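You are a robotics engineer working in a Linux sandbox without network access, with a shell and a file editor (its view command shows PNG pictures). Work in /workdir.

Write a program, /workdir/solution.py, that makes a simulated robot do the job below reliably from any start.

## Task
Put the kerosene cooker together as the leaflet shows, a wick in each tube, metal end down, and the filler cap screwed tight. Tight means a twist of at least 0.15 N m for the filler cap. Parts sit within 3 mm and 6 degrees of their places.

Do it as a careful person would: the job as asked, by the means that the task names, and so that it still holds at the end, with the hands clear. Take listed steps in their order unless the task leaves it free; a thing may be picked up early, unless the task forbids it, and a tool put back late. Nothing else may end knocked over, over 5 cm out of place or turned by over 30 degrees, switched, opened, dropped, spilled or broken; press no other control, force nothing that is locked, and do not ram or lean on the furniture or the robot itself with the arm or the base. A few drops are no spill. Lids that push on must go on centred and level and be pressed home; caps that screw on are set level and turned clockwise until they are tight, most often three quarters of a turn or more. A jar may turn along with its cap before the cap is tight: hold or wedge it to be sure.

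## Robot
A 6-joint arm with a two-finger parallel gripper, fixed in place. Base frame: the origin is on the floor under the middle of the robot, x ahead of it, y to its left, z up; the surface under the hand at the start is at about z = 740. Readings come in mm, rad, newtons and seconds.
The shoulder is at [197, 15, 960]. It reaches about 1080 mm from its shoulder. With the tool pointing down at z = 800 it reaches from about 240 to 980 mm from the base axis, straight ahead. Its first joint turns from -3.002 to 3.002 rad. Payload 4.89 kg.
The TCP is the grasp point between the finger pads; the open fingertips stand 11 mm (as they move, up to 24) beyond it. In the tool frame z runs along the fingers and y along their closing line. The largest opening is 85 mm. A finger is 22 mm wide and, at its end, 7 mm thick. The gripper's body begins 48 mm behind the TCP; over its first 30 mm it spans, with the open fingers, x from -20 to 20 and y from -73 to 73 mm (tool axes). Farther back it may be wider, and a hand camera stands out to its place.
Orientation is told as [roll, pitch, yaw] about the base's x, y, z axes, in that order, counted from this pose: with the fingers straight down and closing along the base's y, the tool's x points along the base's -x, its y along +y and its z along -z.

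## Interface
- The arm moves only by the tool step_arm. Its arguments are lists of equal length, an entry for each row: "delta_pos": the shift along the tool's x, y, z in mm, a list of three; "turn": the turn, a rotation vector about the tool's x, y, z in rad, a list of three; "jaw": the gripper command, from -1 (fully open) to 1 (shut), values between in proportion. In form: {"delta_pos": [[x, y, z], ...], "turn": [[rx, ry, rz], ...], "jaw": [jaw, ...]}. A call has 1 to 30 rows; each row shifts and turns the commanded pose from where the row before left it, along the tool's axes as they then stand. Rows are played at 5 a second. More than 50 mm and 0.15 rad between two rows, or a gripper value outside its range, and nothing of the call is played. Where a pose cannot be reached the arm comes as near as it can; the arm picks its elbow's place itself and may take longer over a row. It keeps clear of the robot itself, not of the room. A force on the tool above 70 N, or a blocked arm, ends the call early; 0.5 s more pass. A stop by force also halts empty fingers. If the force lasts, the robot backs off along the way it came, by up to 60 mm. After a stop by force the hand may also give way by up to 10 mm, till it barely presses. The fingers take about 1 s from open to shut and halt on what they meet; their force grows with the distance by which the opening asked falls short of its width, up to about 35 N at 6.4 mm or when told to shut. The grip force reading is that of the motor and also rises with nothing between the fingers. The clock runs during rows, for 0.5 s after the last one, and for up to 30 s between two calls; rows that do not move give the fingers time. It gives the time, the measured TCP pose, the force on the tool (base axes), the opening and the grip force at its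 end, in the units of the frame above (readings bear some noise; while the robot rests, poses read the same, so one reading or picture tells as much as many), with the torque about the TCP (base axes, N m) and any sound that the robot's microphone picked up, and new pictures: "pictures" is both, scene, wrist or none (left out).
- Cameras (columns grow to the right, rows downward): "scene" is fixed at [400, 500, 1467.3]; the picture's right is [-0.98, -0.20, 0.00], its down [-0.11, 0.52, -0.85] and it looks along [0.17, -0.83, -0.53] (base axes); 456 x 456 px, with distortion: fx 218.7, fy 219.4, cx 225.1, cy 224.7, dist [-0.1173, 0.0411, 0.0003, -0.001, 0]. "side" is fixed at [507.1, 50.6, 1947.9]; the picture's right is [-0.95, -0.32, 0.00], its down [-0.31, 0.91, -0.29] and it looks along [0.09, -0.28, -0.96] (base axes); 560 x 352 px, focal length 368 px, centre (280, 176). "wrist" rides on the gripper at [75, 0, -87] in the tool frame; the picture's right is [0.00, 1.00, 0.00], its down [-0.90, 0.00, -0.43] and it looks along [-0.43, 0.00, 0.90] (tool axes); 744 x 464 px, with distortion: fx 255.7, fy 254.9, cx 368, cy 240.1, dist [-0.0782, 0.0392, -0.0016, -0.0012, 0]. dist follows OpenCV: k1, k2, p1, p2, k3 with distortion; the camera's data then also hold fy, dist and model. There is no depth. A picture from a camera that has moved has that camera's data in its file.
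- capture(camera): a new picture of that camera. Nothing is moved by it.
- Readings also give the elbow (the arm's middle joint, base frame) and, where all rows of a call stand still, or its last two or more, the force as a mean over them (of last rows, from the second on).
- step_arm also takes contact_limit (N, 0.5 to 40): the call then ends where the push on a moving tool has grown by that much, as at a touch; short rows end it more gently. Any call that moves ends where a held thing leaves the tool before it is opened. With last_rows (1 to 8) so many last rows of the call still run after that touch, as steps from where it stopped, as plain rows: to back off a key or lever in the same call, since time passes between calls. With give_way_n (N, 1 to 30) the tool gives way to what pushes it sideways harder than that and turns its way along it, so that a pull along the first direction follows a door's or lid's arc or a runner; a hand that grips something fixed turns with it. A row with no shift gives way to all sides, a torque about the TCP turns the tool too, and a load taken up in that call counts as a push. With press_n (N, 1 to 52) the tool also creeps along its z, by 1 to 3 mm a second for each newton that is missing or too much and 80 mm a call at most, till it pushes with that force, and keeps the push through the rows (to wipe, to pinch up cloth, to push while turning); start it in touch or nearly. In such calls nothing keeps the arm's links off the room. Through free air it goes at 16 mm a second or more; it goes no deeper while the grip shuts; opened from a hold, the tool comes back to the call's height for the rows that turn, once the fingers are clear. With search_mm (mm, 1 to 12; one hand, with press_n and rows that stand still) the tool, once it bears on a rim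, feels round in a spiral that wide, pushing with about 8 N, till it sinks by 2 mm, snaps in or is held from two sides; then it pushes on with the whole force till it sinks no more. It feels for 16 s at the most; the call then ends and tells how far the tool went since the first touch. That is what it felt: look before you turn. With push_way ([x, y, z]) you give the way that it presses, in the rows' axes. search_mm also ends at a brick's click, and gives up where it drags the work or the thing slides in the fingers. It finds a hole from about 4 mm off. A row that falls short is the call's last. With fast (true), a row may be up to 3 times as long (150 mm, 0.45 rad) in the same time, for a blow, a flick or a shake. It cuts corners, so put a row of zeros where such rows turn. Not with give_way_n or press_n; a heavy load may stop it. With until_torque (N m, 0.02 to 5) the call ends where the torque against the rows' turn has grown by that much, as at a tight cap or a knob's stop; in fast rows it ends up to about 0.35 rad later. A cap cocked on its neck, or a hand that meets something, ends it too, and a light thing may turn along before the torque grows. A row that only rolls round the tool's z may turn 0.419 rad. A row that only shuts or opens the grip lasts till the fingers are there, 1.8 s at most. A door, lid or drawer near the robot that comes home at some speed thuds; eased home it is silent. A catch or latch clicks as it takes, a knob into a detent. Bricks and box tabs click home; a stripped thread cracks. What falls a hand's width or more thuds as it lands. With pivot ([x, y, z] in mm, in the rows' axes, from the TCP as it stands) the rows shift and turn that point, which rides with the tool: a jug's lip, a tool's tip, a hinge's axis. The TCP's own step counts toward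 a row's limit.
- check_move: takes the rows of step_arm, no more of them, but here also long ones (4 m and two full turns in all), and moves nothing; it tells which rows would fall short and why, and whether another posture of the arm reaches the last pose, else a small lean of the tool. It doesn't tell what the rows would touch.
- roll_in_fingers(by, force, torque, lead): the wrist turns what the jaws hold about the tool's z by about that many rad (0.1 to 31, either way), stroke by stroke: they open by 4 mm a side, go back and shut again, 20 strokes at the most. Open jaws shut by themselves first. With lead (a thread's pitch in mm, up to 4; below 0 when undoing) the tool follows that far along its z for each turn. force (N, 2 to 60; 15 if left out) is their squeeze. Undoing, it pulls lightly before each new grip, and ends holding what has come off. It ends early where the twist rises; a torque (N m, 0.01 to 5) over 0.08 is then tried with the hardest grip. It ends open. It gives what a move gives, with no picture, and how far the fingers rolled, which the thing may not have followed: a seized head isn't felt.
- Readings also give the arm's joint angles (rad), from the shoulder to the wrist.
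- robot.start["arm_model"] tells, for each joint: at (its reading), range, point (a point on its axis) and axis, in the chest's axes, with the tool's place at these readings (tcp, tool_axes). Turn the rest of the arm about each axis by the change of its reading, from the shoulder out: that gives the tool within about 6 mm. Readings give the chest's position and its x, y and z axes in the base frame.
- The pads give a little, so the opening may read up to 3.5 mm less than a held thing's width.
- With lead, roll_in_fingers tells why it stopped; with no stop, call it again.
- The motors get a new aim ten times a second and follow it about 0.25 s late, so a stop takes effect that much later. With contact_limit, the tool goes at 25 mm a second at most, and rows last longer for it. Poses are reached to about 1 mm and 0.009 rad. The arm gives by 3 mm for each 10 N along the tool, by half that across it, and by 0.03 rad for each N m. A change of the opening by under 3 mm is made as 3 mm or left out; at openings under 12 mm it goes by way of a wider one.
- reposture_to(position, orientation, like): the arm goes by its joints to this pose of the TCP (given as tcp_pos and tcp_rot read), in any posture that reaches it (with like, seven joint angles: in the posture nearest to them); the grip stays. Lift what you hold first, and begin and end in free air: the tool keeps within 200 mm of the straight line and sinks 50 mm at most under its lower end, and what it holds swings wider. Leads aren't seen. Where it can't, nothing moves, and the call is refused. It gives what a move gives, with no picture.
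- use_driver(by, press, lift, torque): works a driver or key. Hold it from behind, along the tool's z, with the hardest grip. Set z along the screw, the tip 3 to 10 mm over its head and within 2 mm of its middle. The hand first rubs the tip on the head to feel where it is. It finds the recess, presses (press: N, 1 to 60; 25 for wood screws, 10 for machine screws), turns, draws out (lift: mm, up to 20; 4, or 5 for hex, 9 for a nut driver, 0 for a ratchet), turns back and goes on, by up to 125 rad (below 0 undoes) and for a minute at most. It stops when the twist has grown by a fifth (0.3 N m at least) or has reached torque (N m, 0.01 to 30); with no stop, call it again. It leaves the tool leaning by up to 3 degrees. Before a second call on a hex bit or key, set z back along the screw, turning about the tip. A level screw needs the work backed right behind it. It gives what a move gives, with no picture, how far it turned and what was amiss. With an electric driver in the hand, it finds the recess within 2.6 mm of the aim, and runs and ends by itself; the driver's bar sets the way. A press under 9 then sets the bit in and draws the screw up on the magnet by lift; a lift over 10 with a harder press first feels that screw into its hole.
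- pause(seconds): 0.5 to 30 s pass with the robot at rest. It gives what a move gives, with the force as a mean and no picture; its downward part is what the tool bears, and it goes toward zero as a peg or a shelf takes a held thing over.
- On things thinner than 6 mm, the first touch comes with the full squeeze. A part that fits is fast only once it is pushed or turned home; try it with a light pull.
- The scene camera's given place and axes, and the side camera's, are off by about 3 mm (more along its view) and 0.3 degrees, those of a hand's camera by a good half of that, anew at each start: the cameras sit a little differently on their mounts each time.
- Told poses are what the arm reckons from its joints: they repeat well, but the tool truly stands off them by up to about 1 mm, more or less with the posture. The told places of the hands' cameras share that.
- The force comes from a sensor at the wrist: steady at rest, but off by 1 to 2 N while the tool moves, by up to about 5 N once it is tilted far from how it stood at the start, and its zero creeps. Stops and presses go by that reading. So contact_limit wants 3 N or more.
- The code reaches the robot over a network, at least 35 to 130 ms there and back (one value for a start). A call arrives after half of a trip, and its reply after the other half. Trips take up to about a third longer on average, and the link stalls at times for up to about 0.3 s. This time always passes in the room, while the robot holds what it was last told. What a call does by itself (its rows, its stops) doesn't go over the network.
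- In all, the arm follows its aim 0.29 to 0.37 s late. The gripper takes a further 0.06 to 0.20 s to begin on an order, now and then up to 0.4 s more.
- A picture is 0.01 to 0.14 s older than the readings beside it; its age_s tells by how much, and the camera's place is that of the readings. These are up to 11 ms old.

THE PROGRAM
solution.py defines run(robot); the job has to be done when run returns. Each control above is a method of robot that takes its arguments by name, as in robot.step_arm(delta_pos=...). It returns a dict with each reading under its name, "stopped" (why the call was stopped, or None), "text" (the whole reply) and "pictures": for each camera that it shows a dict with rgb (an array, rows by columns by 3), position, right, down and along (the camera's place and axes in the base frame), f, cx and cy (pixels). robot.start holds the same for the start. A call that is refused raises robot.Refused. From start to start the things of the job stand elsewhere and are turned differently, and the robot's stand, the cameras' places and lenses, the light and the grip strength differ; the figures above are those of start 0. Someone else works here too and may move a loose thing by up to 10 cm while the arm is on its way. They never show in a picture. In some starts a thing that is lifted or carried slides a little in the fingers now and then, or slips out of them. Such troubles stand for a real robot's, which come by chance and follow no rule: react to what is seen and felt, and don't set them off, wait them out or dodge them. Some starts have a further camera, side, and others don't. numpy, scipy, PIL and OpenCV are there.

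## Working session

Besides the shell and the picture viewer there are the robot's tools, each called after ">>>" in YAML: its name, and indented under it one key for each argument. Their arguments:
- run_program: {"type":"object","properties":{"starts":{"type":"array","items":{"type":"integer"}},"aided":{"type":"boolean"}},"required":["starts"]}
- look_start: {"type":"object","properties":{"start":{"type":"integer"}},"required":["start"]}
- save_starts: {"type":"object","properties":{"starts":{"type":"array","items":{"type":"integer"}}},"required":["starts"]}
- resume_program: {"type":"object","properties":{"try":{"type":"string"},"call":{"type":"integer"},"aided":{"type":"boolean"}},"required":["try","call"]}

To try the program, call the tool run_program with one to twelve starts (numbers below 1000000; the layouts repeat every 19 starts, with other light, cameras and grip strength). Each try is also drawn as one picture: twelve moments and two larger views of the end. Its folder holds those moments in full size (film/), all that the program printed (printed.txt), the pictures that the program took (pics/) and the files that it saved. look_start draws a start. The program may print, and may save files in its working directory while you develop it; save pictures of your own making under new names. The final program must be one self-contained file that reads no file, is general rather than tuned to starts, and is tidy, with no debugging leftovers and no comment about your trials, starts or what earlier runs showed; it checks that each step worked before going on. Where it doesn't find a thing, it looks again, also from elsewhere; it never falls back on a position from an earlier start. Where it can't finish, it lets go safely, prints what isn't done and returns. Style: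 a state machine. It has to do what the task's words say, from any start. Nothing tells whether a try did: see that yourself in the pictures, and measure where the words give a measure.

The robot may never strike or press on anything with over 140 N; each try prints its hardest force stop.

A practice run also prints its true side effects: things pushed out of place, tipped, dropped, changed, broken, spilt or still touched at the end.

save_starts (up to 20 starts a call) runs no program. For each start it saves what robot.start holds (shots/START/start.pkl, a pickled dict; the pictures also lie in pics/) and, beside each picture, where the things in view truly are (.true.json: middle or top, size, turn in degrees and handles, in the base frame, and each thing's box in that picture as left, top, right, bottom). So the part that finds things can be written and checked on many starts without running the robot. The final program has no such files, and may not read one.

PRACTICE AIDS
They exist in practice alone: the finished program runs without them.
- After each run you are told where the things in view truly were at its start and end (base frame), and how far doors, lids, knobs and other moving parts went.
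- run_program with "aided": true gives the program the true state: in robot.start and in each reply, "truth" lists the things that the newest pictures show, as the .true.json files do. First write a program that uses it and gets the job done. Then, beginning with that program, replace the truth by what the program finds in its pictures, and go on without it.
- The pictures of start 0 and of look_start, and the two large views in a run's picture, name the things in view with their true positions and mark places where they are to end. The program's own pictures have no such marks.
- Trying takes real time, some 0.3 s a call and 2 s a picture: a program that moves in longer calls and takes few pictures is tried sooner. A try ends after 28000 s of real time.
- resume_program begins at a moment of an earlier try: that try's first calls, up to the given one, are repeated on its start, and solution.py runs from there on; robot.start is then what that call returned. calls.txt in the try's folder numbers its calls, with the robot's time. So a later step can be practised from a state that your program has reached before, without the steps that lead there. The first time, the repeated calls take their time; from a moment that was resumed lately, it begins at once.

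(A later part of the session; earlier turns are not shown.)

```bash
cd /workdir; cat src/g_job.py
```

```text
# ---------------------------------------------------------------- the job

SWEEPS = [[(540, b, 0) for b in (-65, -40, -15, 10)] + [(800, b, 0) for b in (10, -10, -30, -50)],
          [(760, b, 1.2) for b in (-80, -55, -30, -5, 20, 45)]
          + [(450, b, -1.2) for b in (45, 10, -25, -60, -95)]]
SWEEP_HEIGHT = 330.0
IN_HAND_SLACK = (2.0, 0.5, 0.6, 0.03, 0.015, 0.02)
NUDGES = [(0, 0), (0, 0), (2.5, 0), (-2.5, 0), (0, 2), (0, -2), (5, 0), (-5, 0)]
CAP_PITCH, CAP_TORQUE, CAP_SINKS = 2.3, 0.35, 4.5
MOST_SETBACKS = 10


class Job:
    """The state machine: each state is a method that returns the next one."""

    def __init__(self, robot):
        self.arm = Arm(robot)
        self.bench = Bench(self.arm)
        self.mount = Pose()             # the camera's true place in the frame of its told one
        self.views, self.sweeps = [], 0
        self.to_do = list(LEAFLET_ORDER)
        self.part = self.seat = None    # the part in hand or next, and its place on the tank
        self.grip = self.held = None    # the tool in the part's frame; the part in the tool's
        self.taken_at = None
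        self.wanted = None              # what a search is for
        self.setbacks = self.misses = 0
        self.trouble = None

    def run(self):
        state = self.survey
        while state:
            try:
                state = state()
            except self.arm.robot.Refused as refusal:
                state = self.setback(f"a move was refused ({refusal})", self.resume)

    # -- moving and looking

    def look(self):
        if self.held:
            self.part.pose = self.arm.pose * self.held
        return View(self.arm.picture(), self.mount, self.arm.pose, self.arm.width)

    def travel(self, goal):
        """Goes over everything to goal and feels its way down; False if it was stopped."""
        arm, bench = self.arm, self.bench
        cloud, load = hand_points(max(arm.width, arm.opening)), self.part if self.held else None
        if self.held:
            cloud = np.vstack([cloud, self.held.at(self.part.kind.points())])
        z = max(bench.safe_height(pose, cloud, load) for pose in (arm.aim, goal))
        low, top = bench.way_up(goal, z)
        pace = 25 if load and load.kind is RING else 40
        if top.p[2] < goal.p[2] + 2:
            return arm.move(*bench.way_up(arm.aim, z), goal, step=pace, rest=2)
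        return (arm.move(*bench.way_up(arm.aim, z), top, step=pace)
                and arm.move(low, goal, step=12, rest=2, contact_limit=10))

    def look_from(self, place, height, yaw):
        lean = -np.arcsin(self.grip.R[2, 0]) if self.held else 0.0
        goal = Pose([*place[:2], self.bench.table + height], pointing(yaw, lean))
        if self.held:
            cloud = self.held.at(self.part.kind.points())
            goal.p[2] = max(goal.p[2], self.bench.safe_height(goal, cloud, self.part))
        self.travel(self.bench.within_reach(goal))
        return self.look()

    def look_around(self, place):
        return [self.look_from(place, 300, self.arm.outward(place) + roll) for roll in (-1.3, 0, 1.3)]

    def sweep(self, stations):
        return [self.look_from(self.arm.hub + radius * heading(np.radians(degrees)), SWEEP_HEIGHT,
                               np.radians(degrees) + roll) for radius, degrees, roll in stations]

    def chart(self, views, places, margin):
        return Chart(views, self.bench.table, np.min(places, 0) - margin, np.max(places, 0) + margin)

    def lost_hold(self):
        return self.held is not None and self.arm.width < self.part.kind.width * 0.4

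    def setback(self, trouble, state):
        """Goes on with state after something went wrong, unless too much has."""
        self.log("!! " + trouble)
        self.trouble, self.setbacks = trouble, self.setbacks + 1
        return state if self.setbacks <= MOST_SETBACKS else self.give_up

    def interrupted(self):
        """The state after a move that did not come to its end."""
        if self.lost_hold():
            return self.setback(f"the {self.part.kind.name} slipped out", self.recover)
        self.wanted = self.bench.tank
        return self.setback("the hand met something", self.search)

    def resume(self):
        if self.lost_hold():
            return self.interrupted()
        return self.carry if self.held else self.choose if self.bench.tank else self.survey

    # -- taking stock

    def survey(self):
        """Sweeps over the table, a new way each time, and finds the tank."""
        if self.sweeps == len(SWEEPS):
            return self.give_up
        if not self.views:
            self.arm.move(*self.bench.way_up(self.arm.aim, TABLE + SWEEP_HEIGHT))
        self.views += self.sweep(SWEEPS[self.sweeps])
        self.sweeps += 1
        if self.bench.tank:
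            return self.take_stock
        pose = self.chart(self.views, [v.tool.p for v in self.views], 350).find(Thing(TANK), [])
        if not pose:
            return self.setback("the tank was not found", self.survey)
        self.bench.tank = Thing(TANK, pose)
        self.bench.things.append(self.bench.tank)
        return self.calibrate

    def calibrate(self):
        """Measures the tank, and how the camera sits on its mount, from five sides."""
        tank, middle = self.bench.tank, self.arm.outward(self.bench.tank.pose.p)
        views = [self.look_from(tank.pose.p, height, middle + roll)
                 for height, roll in ((270, 1.57), (270, -1.57), (200, -1.7), (200, 0), (200, 1.7))]
        changes = shifts(6, 1)
        pose = tank.pose.shifted(changes[scan(views, tank, tank.pose, changes).argmax()])
        fit = Fit(views, tank, pose, (5, 5, 1, 0.002, 0.002, 0.05), (), (6, 4, 3, 2, 1.5, 1.5),
                  mount=self.mount, mount_slack=(2, 2, 2, 0.004, 0.004, 0.004))
        self.log("calibrate", fit=fit, thing=tank)
        if min(Fit([view], tank, fit.pose, (0.3,) * 3 + (0,) * 3, (), (1.5,)).quality for view in views) < 0.25:
            pose = self.chart(self.look_around(tank.pose.p), [tank.pose.p], 260).find(tank, [])
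            tank.place(pose or tank.pose)
            return self.setback("the tank was not where it was seen", self.calibrate)
        self.mount, self.bench.table = fit.mount, fit.pose.p[2]
        tank.place(upright(fit.pose.p, fit.pose.yaw))
        for view in self.views:
            view.camera = view.told * self.mount
        return self.take_stock

    def take_stock(self):
        """Finds the parts and holders in the pictures of the sweeps."""
        bench = self.bench
        chart = self.chart(self.views, [v.tool.p for v in self.views], 350)
        missing = []
        for kind in [k for k in PLAINEST_FIRST if all(t.kind is not k for t in bench.things)]:
            thing = Thing(kind)
            stored, places = STORES.get(kind, (None, []))
            for place in places:
                Thing(stored).put_on(thing, place)
            pose = chart.find(thing, bench.things)
            if pose:
                thing.place(pose)
                bench.things += [thing] + thing.riders
                self.log("found " + kind.name, at=pose.p)
            else:
                missing.append(kind.name)
        if missing:
            return self.setback(f"the {' and the '.join(missing)} could not be found", self.survey)
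        self.views, self.setbacks = [], 0
        return self.choose

    # -- taking a part

    def choose(self):
        """Picks the next part, its seat and a grip that suits both."""
        if not self.to_do:
            return self.finish
        kind, bench, hub = self.to_do[0], self.bench, self.arm.hub
        taken = [t.seat.p for t in bench.tank.riders if t.kind is kind]
        free = [s for s in kind.seats if all(apart(s.p, p) > 10 for p in taken)]
        self.seat = max(free, key=lambda s: apart(bench.tank.pose.at(s.p), hub))
        self.part = min(bench.loose(kind), key=lambda t: (t.base is not None, apart(t.pose.p, hub)))
        cost, pose, self.grip = bench.choose_grip(self.part, self.seat)
        over_neck = Pose(bench.tank.pose.at(NECK + 50 * Z), pointing(self.arm.outward(bench.tank.pose.p)))
        if np.isinf(cost) or (kind is CAP and not self.arm.reaches(over_neck)):
            self.wanted = bench.tank if pose else self.part
            return self.setback(f"the {self.wanted.kind.name} is out of reach", self.draw_in)
        self.part.pose = pose
        self.log("choose " + kind.name, cost=cost, lean=np.arccos(-self.grip.R[2, 2]), roll=self.arm.posture(self.part.pose * self.grip)[1])
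        return self.approach

    def approach(self):
        kind = self.part.kind
        self.arm.opening = kind.opening
        if self.travel((self.part.pose * self.grip).shifted(hover_over(kind, self.grip) * Z)):
            return self.locate
        return self.interrupted()

    def locate(self):
        """Measures the part from right above it."""
        part, kind, view = self.part, self.part.kind, self.look()
        changes, others = shifts(7, 0.7), self.bench.others(part)
        pose = part.pose.shifted(changes[scan([view], part, part.pose, changes, others).argmax()])
        slack = (3, 3, 0.4, kind.sway, kind.sway, 0.05 * (kind.turns < ROUND))
        fit = Fit([view], part, pose, slack, others, (3, 2, 1.5))
        self.log("locate", fit=fit, thing=part)
        if fit.quality < 0.35:
            self.wanted = part.base or part
            return self.setback(f"the {kind.name} was not where it was seen", self.search)
        part.pose = fit.pose
        return self.grasp

    def grasp(self):
        arm, part, kind = self.arm, self.part, self.part.kind
        goal = part.pose * self.grip
        over = Pose([*goal.p[:2], arm.aim.p[2]], goal.R)
        arm.move(over)
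        arm.settle(over, tip_reach(kind.width) * Z)
        arm.feel(goal.p - over.p, 5)
        self.log("down", err=arm.pose.p - goal.p)
        if arm.pose.p[2] < goal.p[2] + 3:
            arm.grip(0)
            if kind is RING and arm.width > kind.width - 4:
                # Only its thin floor is there for the inner finger, so the tips go on the table.
                arm.grip(kind.width + 5)
                arm.feel(-5 * Z, 3, step=1)
                arm.grip(0)
        self.log("shut")
        if not max(kind.width - 4, 1) < arm.width < kind.width + 4:
            arm.grip(kind.opening)
            arm.move(over)
            self.wanted = part.base or part
            return self.setback(f"the fingers missed the {kind.name}", self.search)
        self.held = arm.pose.inv() * part.pose
        self.held.p[1] = self.grip.inv().p[1]
        self.taken_at, self.misses = arm.pose, 0
        part.take_off()
        return self.carry if arm.move(arm.aim.shifted(24 * Z), step=8) else self.interrupted()

    # -- setting it in

    def over_seat(self, height):
        """The tool's pose with the held part that high over its seat."""
        return (self.bench.tank.pose * self.seat).shifted(height * Z) * self.held.inv()

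    def off_seat(self):
        """Where the held part is, seen from its seat."""
        return (self.bench.tank.pose * self.seat).inv() * self.arm.pose * self.held

    def carry(self):
        arm, bench, kind = self.arm, self.bench, self.part.kind
        seats = spun(self.seat, kind)
        costs = bench.seat_costs(self.part, seats, self.held)
        if np.isinf(costs.min()):
            return self.setback(f"the {kind.name} cannot be set in with this grip", self.put_back)
        if kind is CAP:
            costs = [abs(arm.posture(bench.tank.pose * s * self.held.inv())[1] + 2.7) for s in seats]
        self.seat = seats[np.argmin(costs)]
        low = self.over_seat(kind.entry + 14)
        goal = bench.way_up(low, self.over_seat(bench.hover(self.part, self.seat)).p[2])[0]
        self.log("carry", cost=min(costs), roll=arm.posture(goal)[1])
        return self.aim if self.travel(goal) and not self.lost_hold() else self.interrupted()

    def measure_hold(self, view):
        """Finds how the part sits in the fingers; it is left as it was if it hardly shows."""
        part, tool, others = self.part, self.arm.pose, self.bench.others(self.part)
        pads = tool * Pose((tip_reach(part.kind.width) - 6) * Z)
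        slides = np.array([(x, y, 0) for x in np.arange(-12, 12.1, 0.5) for y in (-1, 0, 1)])
        evidence = scan([view], part, part.pose, slides @ tool.R.T, others)
        slide = slides[np.argmax(evidence - 0.004 * np.linalg.norm(slides, axis=1))]
        start = part.pose.shifted(slide[0] * tool.R[:, 0])
        fit = Fit([view], part, start, IN_HAND_SLACK, others, (3, 2, 1.5), about=pads)
        self.log("in hand", fit=fit, thing=part, frame=tool)
        if fit.quality > 0.3 and fit.spread[0] < 1.2:
            part.pose, self.held = fit.pose, tool.inv() * fit.pose

    def measure_tank(self, view):
        """Measures the tank anew; False if it is not there."""
        tank, others = self.bench.tank, self.bench.others(self.bench.tank)
        changes = shifts(4, 1)
        evidence = scan([view], tank, tank.pose, changes, others)
        start = tank.pose.shifted(changes[np.argmax(evidence - 0.01 * np.linalg.norm(changes, axis=1))])
        fit = Fit([view], tank, start, (1.5, 1.5, 0, 0, 0, 0.01), others, (3, 2, 1.5))
        self.log("tank", fit=fit, thing=tank)
        if fit.quality > 0.25:
            tank.place(fit.pose)
        return fit.quality > 0.25

    def aim(self):
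        """Brings the part right over its seat, by pictures that show both."""
        arm, kind = self.arm, self.part.kind
        for _ in range(3):
            view = self.look()
            self.measure_hold(view)
            if not self.measure_tank(view):
                self.wanted = self.bench.tank
                return self.setback("the tank was not where it was seen", self.search)
            goal = self.over_seat(kind.entry + 5) * Pose([*NUDGES[self.misses], 0])
            far = np.linalg.norm(goal.p - arm.pose.p) > 3
            level = Pose([*goal.p[:2], arm.aim.p[2]], goal.R)
            if far and not arm.move(level, goal, step=12, contact_limit=8):
                return self.interrupted()
            if not arm.settle(goal, self.held.p) or self.lost_hold():
                return self.interrupted()
            if not far:
                break
        return self.insert

    def insert(self):
        """Lowers the part by feel; how deep it gets tells whether it is in."""
        arm, kind = self.arm, self.part.kind
        for limit in (4, 8):
            if self.off_seat().p[2] > min(kind.guided, 4) and not self.lost_hold():
                arm.feel(-(self.off_seat().p[2] + 3) * Z, limit, step=2.5)
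                self.log("lowered", off=self.off_seat().p)
        if self.off_seat().p[2] > kind.guided and self.misses == 1 and not self.lost_hold():
            arm.play([STILL] * 3, press_n=8, search_mm=4, push_way=list(arm.pose.R.T @ -Z))
            self.log("searched", off=self.off_seat().p, text=str(arm.stopped))
        if self.lost_hold():
            return self.interrupted()
        if self.off_seat().p[2] > kind.guided:
            return self.setback(f"the {kind.name} did not go in", self.withdraw)
        return self.confirm

    def confirm(self):
        """Makes sure, before letting go, that the part is in its seat and not beside it."""
        kind, view = self.part.kind, self.look()
        if kind.entry > 20 and kind.radius < 20:
            return self.release
        self.measure_hold(view)
        self.measure_tank(view)
        off = self.off_seat()
        self.log("confirm", off=off.p, tilt=np.degrees(off.tilt))
        if self.misses < 3 and (np.hypot(*off.p[:2]) > 4 or off.tilt > 0.06):
            return self.setback(f"the {kind.name} did not sit straight", self.withdraw)
        return self.screw if kind is CAP else self.release

    def withdraw(self):
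        self.misses += 1
        if not self.arm.move(self.arm.aim.shifted((self.part.kind.entry + 14 - self.off_seat().p[2]) * Z), step=8, rest=2):
            return self.interrupted()
        return self.aim if self.misses < len(NUDGES) else self.give_up

    def screw(self):
        """Turns the cap about the neck's axis until the twist rises."""
        arm, rolled = self.arm, 0.0
        arm.grip(CAP.release)
        centred = Pose([*self.bench.tank.pose.at(NECK)[:2], arm.aim.p[2]], pointing(arm.aim.yaw + np.pi))
        arm.move(centred)
        arm.settle(centred, tip_reach(CAP.width) * Z)
        for _ in range(4):
            rolled += arm.roll(by=16, force=20, torque=CAP_TORQUE, lead=CAP_PITCH)
            self.log("rolled", rolled=rolled, text=str(arm.stopped))
            if "torque asked" in (arm.stopped or ""):
                break
        else:
            self.held, self.trouble = None, "the filler cap did not get tight"
            return self.give_up
        if rolled < CAP_SINKS / CAP_PITCH * np.pi:
            arm.roll(by=-rolled - 3, force=20, lead=-CAP_PITCH)
            arm.grip(0)
            return self.setback("the filler cap jammed on its thread", self.withdraw)
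        self.seat = self.seat.shifted(-CAP_SINKS * Z)
        return self.release

    def release(self):
        arm, kind = self.arm, self.part.kind
        arm.grip(kind.release)
        self.held = None
        self.part.put_on(self.bench.tank, self.seat)
        arm.move(self.bench.way_up(arm.aim, arm.aim.p[2] + hover_over(kind, self.grip))[0], step=20, rest=2)
        return self.check

    def seated(self, views):
        """Whether the pictures show the part in its seat."""
        part, kind, others = self.part, self.part.kind, self.bench.others(self.part)
        fit = Fit(views, part, part.pose, (1.5, 1.5, 0.6, 0.015, 0.015, 0.03 * (kind.turns < ROUND)), others, (3, 2, 1.5))
        self.log("check", fit=fit, thing=part)
        off = part.pose.inv() * fit.pose
        return fit.quality > 0.3 and np.linalg.norm(off.p) < 3 and off.tilt < 0.05

    def check(self):
        """Looks at the part that was let go, from more sides if there is doubt."""
        part, view = self.part, self.look()
        self.measure_tank(view)
        if not self.seated([view]):
            middle, height = self.arm.outward(part.pose.p), part.pose.p[2] + part.kind.height + 60 - self.bench.table
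            if not self.seated([self.look_from(part.pose.p, height, middle + roll) for roll in (-1.5, 0, 1.5)]):
                self.log("!! not seated")
        self.to_do.pop(0)
        self.setbacks = 0
        return self.choose

    # -- when something is amiss

    def search(self):
        """Looks for the wanted thing round its last place, then all over the table."""
        bench, thing = self.bench, self.wanted
        others = bench.others(thing)
        pose = self.chart(self.look_around(thing.pose.p), [thing.pose.p], 140 + thing.kind.radius).find(thing, others)
        for stations in SWEEPS:
            if not pose:
                views = self.sweep(stations)
                pose = self.chart(views, [v.tool.p for v in views], 350).find(thing, others)
        if not pose:
            self.trouble = f"the {thing.kind.name} could not be found"
            return self.give_up
        self.log("found " + thing.kind.name, at=pose.p, by=pose.p - thing.pose.p)
        thing.place(pose)
        return self.resume

    def draw_in(self):
        """Slides the tank nearer by a socket, or the top ring by hooking its rim."""
        arm, bench, thing = self.arm, self.bench, self.wanted
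        excess = apart(thing.pose.p, arm.hub) - (arm.length + arm.wrist_link - 30)
        if thing.kind is RING:
            pull = bench.free_pull(thing, max(excess - 92, 25))
            tips, slack, arm.opening = thing.pose.p + 88 * unit(pull) + 11 * Z, 12, 0
        elif thing.kind is TANK and all(rider.kind is not LEG for rider in thing.riders):
            pull = bench.free_pull(thing, max(excess + 98, 25))
            tips = max(thing.pose.at(SOCKETS), key=lambda p: p @ pull) - 9 * Z
            slack, arm.opening = 0, 40
        else:
            return self.give_up
        axes = [pointing(bearing(-pull), lean) for lean in (0, 0.25, 0.5, 0.7)]
        tools = [Pose(tips - R[:, 2] * tip_reach(20), R) for R in axes]
        tool = next((t for t in tools if arm.reaches(t) and arm.reaches(t.shifted(25 * Z))), None)
        if not tool:
            return self.give_up
        opening = arm.opening
        if self.travel(tool):
            arm.grip(0)
            arm.move(tool.shifted(pull + slack * unit(pull)), step=6, contact_limit=30)
            self.log("drawn in", pull=pull)
            arm.grip(opening)
            thing.place(thing.pose.shifted(pull))
        return self.search

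    def recover(self):
        """Looks for a part that slipped out of the fingers."""
        arm, part = self.arm, self.part
        part.pose = self.taken_at * self.held
        self.held = None
        arm.grip(FULL_OPENING)
        if part.kind in (WICK, LEG):
            return self.choose
        self.wanted = part
        return self.search

    def put_back(self):
        """Sets the held part down where it was taken."""
        arm, part = self.arm, self.part
        if self.travel(self.taken_at.shifted(24 * Z)):
            arm.feel(-26 * Z)
        part.pose, self.held = arm.pose * self.held, None
        arm.grip(part.kind.opening)
        return self.choose

    def give_up(self):
        if self.held and not self.lost_hold():
            self.put_back()
        return self.finish

    def finish(self):
        arm, bench = self.arm, self.bench
        arm.move(*bench.way_up(arm.aim, max(bench.top(bench.things) + 100, TABLE + SWEEP_HEIGHT)))
        if self.to_do:
            print(f"Stopped: {self.trouble}. Not put in: {', '.join(kind.name for kind in self.to_do)}.")
        else:
            print("The cooker is put together and its filler cap is tight.")


def run(robot):
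    Job(robot).run()
```

```bash
cd /workdir; cat src/c_vision.py src/d_parts.py
```

```text
# ---------------------------------------------------------------- fitting outlines to pictures

# How the colour changes across an edge, going outward; ANY takes a change of any kind.
ANY = np.zeros(3)
LIGHTER = np.full(3, 1 / 3)
REDDER = np.array([0.8, -0.8, 0.0])
YELLOWER = np.array([0.5, 0.5, -1.0])


class View:
    """A picture, its camera, and the hand as it stood in it."""

    def __init__(self, picture, mount, tool, opening):
        self.rgb = np.asarray(picture["rgb"], np.float32)
        axes = np.array([picture["right"], picture["down"], picture["along"]], float).T
        self.told = Pose(picture["position"], turn(turn_vector(axes)))
        self.camera = self.told * mount
        self.focal = np.array([picture["f"], picture.get("fy", picture["f"])])
        self.centre = np.array([picture["cx"], picture["cy"]])
        self.lens = np.array(picture.get("dist", np.zeros(5)), float)
        self.tool, self.opening = tool, opening
        self._smoothed = {}

    def pixel(self, q):
        """Where points given in the camera's frame appear."""
        depth = np.maximum(q[..., 2], 1.0)
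        x, y = np.clip(q[..., 0] / depth, -3, 3), np.clip(q[..., 1] / depth, -3, 3)
        k1, k2, p1, p2, k3 = self.lens
        r2 = x * x + y * y
        gain = 1 + r2 * (k1 + r2 * (k2 + r2 * k3))
        return np.stack([x * gain + 2 * p1 * x * y + p2 * (r2 + 2 * x * x),
                         y * gain + 2 * p2 * x * y + p1 * (r2 + 2 * y * y)], -1) * self.focal + self.centre

    def project(self, points):
        return self.pixel(self.camera.local(points))

    def sees(self, points, blockers=()):
        """Whether points are in the picture and hidden neither by the hand nor by blockers."""
        uv = self.project(points)
        size = np.array(self.rgb.shape[1::-1])
        clear = np.all((uv > 4) & (uv < size - 5), axis=-1)
        boxes = [(low - 1, high + 1) for low, high in hand_boxes(self.opening)]
        clear &= ~in_boxes(self.tool.local(self.camera.p), self.tool.local(points), boxes)
        for thing in blockers:
            clear &= ~in_drums(thing.pose.local(self.camera.p), thing.pose.local(points), thing.kind.drums)
        return clear

    def free_pixels(self):
        """1 where the picture shows something else than the hand, 0 elsewhere."""
        free = np.pad(np.ones(np.subtract(self.rgb.shape[:2], 8), np.uint8), 4)
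        for low, high in hand_boxes(self.opening)[:-1]:
            cloud = np.stack(np.meshgrid(*np.linspace(low - 2, high + 2, 4).T), -1).reshape(-1, 3)
            uv = np.clip(self.project(self.tool.at(cloud)), -2000, 2000).astype(np.int32)
            cv2.fillConvexPoly(free, cv2.convexHull(uv), 0)
        return free

    def colours(self, uv, blur=0.6):
        if blur not in self._smoothed:
            self._smoothed[blur] = cv2.GaussianBlur(self.rgb, (0, 0), blur)
        flat = uv.reshape(-1, 2).astype(np.float32)
        grid = np.pad(flat, ((0, -len(flat) % 512), (0, 0))).reshape(-1, 512, 2)
        values = cv2.remap(self._smoothed[blur], grid, None, cv2.INTER_LINEAR,
                           borderMode=cv2.BORDER_REPLICATE)
        return values.reshape(-1, 3)[:len(flat)].reshape(uv.shape[:-1] + (3,))


class Sketch:
    """Collects the edges of a part that show from one eye point, in the part's frame."""

    def __init__(self, eye):
        self.eye = eye
        self.pieces = []

    def add(self, points, along, outward, tint, side=0):
        """side 1 keeps the edges of faces turned to the eye, -1 those of faces turned away."""
        rows = np.stack(np.broadcast_arrays(points, along, outward, tint), axis=1)
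        facing = ((self.eye - rows[:, 0]) * rows[:, 2]).sum(1)
        self.pieces.append(rows[side * facing >= 0])

    def rim(self, radius, z, tint, side=0, at=(0, 0, 0)):
        angles = np.linspace(0, 2 * np.pi, int(np.clip(radius * 2.5, 18, 120)), endpoint=False)
        out = heading(angles)
        self.add(np.add(at, z * Z) + radius * out, heading(angles + np.pi / 2), out, tint, side)

    def flanks(self, radius, bottom, top, tint, at=(0, 0, 0)):
        distance = apart(self.eye, at)
        if distance > radius + 12:
            heights = np.linspace(bottom, top, int(max(3, (top - bottom) / 3)))[:, None] * Z
            for sign in (-1, 1):
                out = heading(bearing(self.eye - at) + sign * np.arccos(radius / distance))
                self.add(heights + at + radius * out, Z, out, tint)

    def line(self, start, end, outward, tint, side=0):
        count = int(max(3, np.linalg.norm(end - start) / 2.5))
        self.add(np.linspace(start, end, count), unit(end - start), outward, tint, side)


class Edges:
    """The visible edge points of a thing at a pose, as one view shows them."""

    def __init__(self, view, thing, pose, blockers=()):
        rows = thing.edges(pose.local(view.camera.p))
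        rows = rows[view.sees(pose.at(rows[:, 0]), blockers)]
        self.view, self.local, self.tint = view, rows[:, 0], rows[:, 3]
        self.points = pose.at(self.local)
        self.uv = view.project(self.points)
        along, outward = (view.project(pose.at(self.local + 0.1 * rows[:, k])) - self.uv for k in (1, 2))
        self.along = unit(along + 1e-12)
        self.normal = self.along[:, ::-1] * [1, -1]
        self.normal *= np.where((outward * self.normal).sum(1) < 0, -1, 1)[:, None]

    def contrast(self, change):
        """Colour changes (..., point, rgb) weighed by what each edge should show."""
        return np.where(self.tint.any(axis=1), (change * self.tint).sum(-1),
                        np.linalg.norm(change, axis=-1) / 1.7)

    def search(self, reach):
        """Offset (pixels, along the normal) and weight of the best edge near each point."""
        steps = np.arange(-reach - 1, reach + 1.01, 0.5)
        uv = self.uv + steps[:, None, None] * self.normal
        profile = sum(self.view.colours(uv + k * self.along) for k in (-0.8, 0, 0.8)) / 3
        slope, places = self.contrast(profile[2:] - profile[:-2]), steps[1:-1]
        peak = (slope[1:-1] >= slope[:-2]) & (slope[1:-1] >= slope[2:])
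        nearness = np.exp(-0.5 * (places[1:-1, None] / reach) ** 2)
        best = np.argmax(peak * slope[1:-1] * nearness, axis=0)
        index = np.arange(len(best))
        a, b, c = (slope[best + k, index] for k in range(3))
        offset = places[best + 1] + 0.25 * np.clip((a - c) / np.minimum(a - 2 * b + c, -1e-6), -2, 2)
        return offset, peak[best, index] * np.clip((b - 2) / 8, 0, 1)

    def slopes(self):
        """Change of each point's offset with its place in the camera's frame."""
        q = self.view.camera.local(self.points)
        return q, np.stack([((self.view.pixel(q + 0.01 * e) - self.uv) * self.normal).sum(1) / 0.01
                            for e in (X, Y, Z)], axis=1)


def scan(views, thing, pose, changes, blockers=(), blur=1.0):
    """Edge evidence, from 0 to 1, for a thing at pose shifted by each of changes."""
    total, count = np.zeros(len(changes)), 0
    for view in views:
        edges = Edges(view, thing, pose, blockers)
        if len(edges.uv):
            uv = view.project(edges.points + changes[:, None])
            across = edges.normal * max(1.0, blur)
            contrast = edges.contrast(view.colours(uv + across, blur) - view.colours(uv - across, blur))
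            total += (contrast / (np.abs(contrast) + 12)).sum(1)
            count += len(edges.uv)
    return total / max(count, 8)


def shifts(radius, step, a=X, b=Y):
    line = np.arange(-(radius // step), radius // step + 1) * step
    i, j = (g.ravel() for g in np.meshgrid(line, line))
    keep = np.hypot(i, j) <= radius + 1e-6
    return i[keep, None] * a + j[keep, None] * b


class Fit:
    """Fits a thing's pose, and if asked the camera's mount, to the edges in some views.

    slack is how far the pose may be off, as shifts along and turns about the axes of
    the frame about (the thing's own if left out).
    """

    def __init__(self, views, thing, pose, slack, blockers=(), reaches=(4, 3, 2, 1.5),
                 about=None, mount=None, mount_slack=(0,) * 6):
        about = about or pose
        self.pose, self.mount, self.quality, self.count = pose, mount, 0.0, 0
        self.spread = np.array(slack, float)
        prior = 1 / np.maximum(np.concatenate([slack, mount_slack]), 1e-6) ** 2
        change = np.zeros(12)
        for reach in reaches:
            rows, offsets, weights = [], [], []
            for view in views:
                edges = Edges(view, thing, self.pose, blockers)
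                if len(edges.uv):
                    q, by_camera = edges.slopes()
                    by_part = by_camera @ view.camera.R.T @ about.R
                    rows.append(np.hstack([by_part, np.cross(about.local(edges.points), by_part),
                                           -by_camera, -np.cross(q, by_camera)]))
                    offset, weight = edges.search(reach)
                    offsets.append(offset)
                    weights.append(weight)
            if not rows:
                return
            rows, offsets, weights = np.vstack(rows), np.concatenate(offsets), np.concatenate(weights)
            step = np.zeros(12)
            for _ in range(6):
                trust = weights / (1 + ((offsets - rows @ step) / (0.35 * reach)) ** 2)
                normal = (rows.T * trust) @ rows + np.diag(prior)
                step = np.linalg.solve(normal, (rows.T * trust) @ offsets - prior * change)
            change += step
            self.pose = about * Pose(change[:3], turn(change[3:6])) * about.inv() * pose
            if mount is not None:
                self.mount = mount * Pose(change[6:9], turn(change[9:]))
                for view in views:
                    view.camera = view.told * self.mount
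        self.count = len(weights)
        agreeing = weights * (np.abs(offsets - rows @ step) < 0.9)
        self.quality = agreeing.sum() / max(self.count, 20 * len(views))
        self.spread = np.sqrt(np.diag(np.linalg.inv(normal)))[:6]


# ---------------------------------------------------------------- the parts

TUBES = [36 * heading(np.radians(30 + 60 * k)) + 96 * Z for k in range(6)]
SOCKETS = [100 * heading(np.radians(60 + 120 * k)) + 75 * Z for k in range(3)]
NECK = np.array([98.0, 0.0, 100.0])
RING_HOLES = [100 * heading(np.radians(60 + 120 * k)) for k in range(3)]
ROUND = 36


def tank_outline(sketch):
    sketch.rim(121.5, 48.5, -REDDER, side=-1)
    sketch.rim(66, 95, REDDER)
    sketch.rim(10.2, 0, LIGHTER, at=NECK)
    sketch.rim(13.5, 0, ANY, side=-1, at=NECK)
    for socket in SOCKETS:
        sketch.rim(6.9, 0, X, at=socket)
    for tube in TUBES:
        sketch.rim(8, 0.5, -YELLOWER, at=tube)
        sketch.rim(5.55, -0.3, Y, at=tube)


def strainer_outline(sketch):
    sketch.rim(12.8, 29, -YELLOWER, side=-1)
    sketch.rim(12.9, 27.2, -YELLOWER, side=1)
    sketch.rim(7.9, 29, ANY)


def cap_outline(sketch):
    sketch.rim(17.1, 15.7, -YELLOWER, side=-1)
    sketch.rim(16.9, 0.3, -YELLOWER, side=1)
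    sketch.flanks(17.1, 2, 14, -YELLOWER)


def wick_outline(sketch):
    sketch.rim(4.9, 62, -Z, side=-1)
    sketch.rim(4.9, 62, ANY, side=1)
    sketch.rim(4.9, 12.5, -LIGHTER, side=1)
    sketch.flanks(4.8, 14, 60, ANY)


def inner_outline(sketch):
    sketch.rim(28, 82, ANY)


def outer_outline(sketch):
    sketch.rim(48.9, 80, ANY)
    sketch.rim(46.6, 80, LIGHTER)


def shield_outline(sketch):
    sketch.rim(63.8, 89.7, ANY)
    sketch.rim(61.6, 90, ANY, side=1)
    sketch.rim(64, 0, ANY, side=1)
    sketch.rim(61.4, 0.5, ANY, side=-1)


def leg_outline(sketch):
    sketch.rim(6.8, 142.3, ANY)
    sketch.rim(11.9, 19.5, ANY)
    sketch.flanks(6.5, 32, 138, ANY)


def ring_outline(sketch):
    sketch.rim(68, 3, REDDER, side=1)
    sketch.rim(68, 1, REDDER, side=-1)
    sketch.rim(117.2, 18, -REDDER, side=-1)
    sketch.rim(117.2, 0, -REDDER, side=1)
    for hole in RING_HOLES:
        sketch.rim(5, 3, REDDER, at=hole)


def grate_outline(sketch):
    for radius, tint, top_side in ((67, LIGHTER, -1), (60, -LIGHTER, 1)):
        sketch.rim(radius, 10.6, tint, side=top_side)
        sketch.rim(radius, 0, tint, side=-top_side)
    for k in range(4):
        along, across = heading(k * np.pi / 2), heading((k + 1) * np.pi / 2)
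        for z, side in ((28, -1), (11.5, 1)):
            for sign in (-1, 1):
                face = z * Z + sign * 3.5 * across
                sketch.line(face + 28 * along, face + 54 * along, sign * across, LIGHTER, side)
                sketch.line(face + 72 * along, face + 85 * along, sign * across, LIGHTER, side)
            for sign, radius in ((-1, 25.5), (1, 87.7)):
                end = z * Z + radius * along
                sketch.line(end - 2 * across, end + 2 * across, sign * along, LIGHTER, side)


def block_outline(length, width, height):
    def outline(sketch):
        for out, along, reach, span in ((X, Y, length, width), (Y, X, width, length)):
            for sign in (-1, 1):
                for z, side in ((height, -1), (0, 1)):
                    middle = sign * reach / 2 * out + z * Z
                    sketch.line(middle - (span / 2 - 2) * along, middle + (span / 2 - 2) * along,
                                sign * out, -YELLOWER, side)
    return outline


@dataclass(eq=False)
class Kind:
    """What is known of a kind of part: its looks and bulk, how to hold it, where it goes."""
    name: str
    outline: object
    drums: list
    turns: int = ROUND          # the turns about its axis in which it looks the same
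    likeness: float = 0.16      # the least evidence on which a search takes something for it
    sway: float = 0.0           # how far it may lean where it stands
    holds: tuple = ()           # (place of the fingertips, yaw of the tool) in its frame
    leans: tuple = (0.0,)       # leans of the tool with which it may be held
    width: float = 0.0          # between the fingers
    opening: float = 0.0        # to take it
    release: float = 0.0        # to let it go
    seats: tuple = ()           # its places in the tank's frame
    entry: float = 0.0          # from this height over its seat on, it may touch something
    guided: float = 0.0         # from this height down, it can only slide home

    @property
    def height(self):
        return max(d[3] for d in self.drums)

    @property
    def radius(self):
        return max(np.linalg.norm(d[0]) + d[1] for d in self.drums)

    @property
    def oblong(self):
        return self.turns == 2

    @property
    def footing(self):
        """The radius of a circle of table that it surely takes up."""
        return self.drums[0][1]

    def grips(self):
        """Pairs of lean and tool pose in the part's frame."""
        for tips, yaw in self.holds:
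            for lean in self.leans:
                axes = pointing(yaw, lean)
                yield lean, Pose(tips - axes[:, 2] * tip_reach(self.width), axes)

    def points(self):
        """Points on its surface."""
        return np.vstack([np.append(at, z) + radius * heading(np.linspace(0, 6.28, int(radius / 3) + 4))
                          for at, radius, bottom, top, _ in self.drums
                          for z in np.linspace(bottom, top, int((top - bottom) / 25) + 2)])


def either_wall(radius, z):
    return tuple(((0, side * radius, z), 0.0) for side in (-1, 1))


TANK = Kind("tank", tank_outline,
            [drum(121.5, 0, 48), drum(100, 48, 58), drum(66, 89, 95), drum(26, 95, 103),
             drum(46, 95, 103, 43), drum(61, 95, 103, 58), drum(13.5, 50, 99.5, at=NECK)]
            + [drum(10, 50, 74.5, at=socket) for socket in SOCKETS], turns=1, likeness=0.04)
STRAINER = Kind("strainer", strainer_outline, [drum(9, 0, 27), drum(13, 27, 29)],
                holds=(((0, 0, 23), 0.0),), leans=(0.0, 0.3), width=24.4, opening=42, release=36,
                seats=(Pose(NECK - 26 * Z),), entry=26, guided=16)
CAP = Kind("filler cap", cap_outline, [drum(17.2, 0, 16)],
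           holds=(((0, 0, 5), 0.0),), leans=(0.0, 0.3), width=34.8, opening=52, release=44,
           seats=(Pose(NECK - 5 * Z),), entry=8, guided=2.5)
WICK = Kind("wick", wick_outline, [drum(5, 0, 62)], sway=0.02,
            holds=(((0, 0, 51), 0.0),), leans=(0.0, 0.2, 0.4, -0.2), width=10, opening=24, release=18,
            seats=tuple(Pose(tube - 41 * Z) for tube in TUBES), entry=41, guided=30)
INNER = Kind("inner sleeve", inner_outline, [drum(28, 0, 82)],
             holds=(((0, 0, 58), 0.0),), leans=(0.0, 0.3), width=56, opening=76, release=68,
             seats=(Pose(95 * Z),), entry=22, guided=3)
OUTER = Kind("outer sleeve", outer_outline, [drum(49, 0, 80, 46.5)],
             holds=either_wall(47.8, 62), leans=(0.0, 0.3), width=2.5, opening=24, release=11,
             seats=(Pose(95 * Z),), entry=84, guided=3)
SHIELD = Kind("heat shield", shield_outline, [drum(64, 0, 90, 61.5)],
              holds=either_wall(62.8, 73), leans=(0.0, 0.3), width=2.5, opening=24, release=9,
              seats=(Pose(95 * Z),), entry=84, guided=3)
LEG = Kind("leg", leg_outline, [drum(6.5, 0, 142), drum(11.7, 18, 19.5), drum(4, 142, 156)], sway=0.02,
           holds=(((0, 0, 108), 0.0),), leans=(0.0, 0.25, 0.5, 0.75), width=13, opening=30, release=24,
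           seats=tuple(Pose(socket - 18 * Z) for socket in SOCKETS), entry=18, guided=8)
RING = Kind("top ring", ring_outline, [drum(117.2, 0, 3, 68), drum(117.2, 3, 18, 113)], turns=3, likeness=0.07,
            holds=tuple((92.6 * heading(a) + Z, a + side * np.pi / 2)
                        for a in np.radians([-40, -20, 0, 20, 40]) for side in (-1, 1)),
            width=49.5, opening=64, release=59, seats=(Pose(200 * Z),), entry=13, guided=5)
GRATE = Kind("grate", grate_outline,
             [drum(67, 0, 10.6, 60)] + [drum(3.5, 11, 28, at=r * heading(k * np.pi / 2))
                                        for k in range(4) for r in range(29, 86, 7)], turns=4, likeness=0.05,
             holds=(((36, 0, 10), 0.0), ((36, 0, 10), np.pi)), leans=(0.0, 0.3),
             width=7, opening=26, release=20, seats=(upright(197 * Z, np.pi / 4),), entry=6, guided=3)
WICK_HOLDER = Kind("wick holder", block_outline(200, 45, 26),
                   [drum(22.5, 0, 26, at=(x, 0)) for x in np.linspace(-77, 77, 8)], turns=2, likeness=0.12)
LEG_HOLDER = Kind("leg holder", block_outline(130, 50, 28),
                  [drum(25, 0, 28, at=(x, 0)) for x in np.linspace(-40, 40, 5)], turns=2, likeness=0.12)
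STORES = {WICK_HOLDER: (WICK, [Pose((34 * (k - 2.5), 0, 6)) for k in range(6)]),
          LEG_HOLDER: (LEG, [Pose((45 * (k - 1), 0, 10)) for k in range(3)])}
PLAINEST_FIRST = [TANK, RING, WICK_HOLDER, LEG_HOLDER, SHIELD, GRATE, OUTER, INNER, CAP, STRAINER]
LEAFLET_ORDER = [STRAINER, CAP] + [WICK] * 6 + [INNER, OUTER, SHIELD] + [LEG] * 3 + [RING, GRATE]


class Thing:
    """A part, holder or the tank where it is thought to be, with the parts that it carries."""

    def __init__(self, kind, pose=None):
        self.kind, self.pose = kind, pose or Pose()
        self.base, self.seat, self.riders = None, None, []

    def place(self, pose):
        self.pose = pose
        for rider in self.riders:
            rider.pose = pose * rider.seat

    def put_on(self, base, seat):
        self.base, self.seat, self.pose = base, seat, base.pose * seat
        base.riders.append(self)

    def take_off(self):
        if self.base:
            self.base.riders.remove(self)
        self.base = self.seat = None

    def edges(self, eye):
        """Rows of (point, along, outward, tint) for the edges that show from eye, in its frame."""
        members = [(self.kind, Pose())] + [(rider.kind, rider.seat) for rider in self.riders]
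        pieces = []
        for kind, seat in members:
            sketch = Sketch(seat.local(eye))
            kind.outline(sketch)
            rows = np.concatenate(sketch.pieces)
            rows[:, :3] = rows[:, :3] @ seat.R.T
            rows[:, 0] += seat.p
            pieces.append(rows)
        rows = np.concatenate(pieces)
        for kind, seat in members:
            rows = rows[~in_drums(seat.local(eye), seat.local(rows[:, 0]), kind.drums)]
        return rows
```

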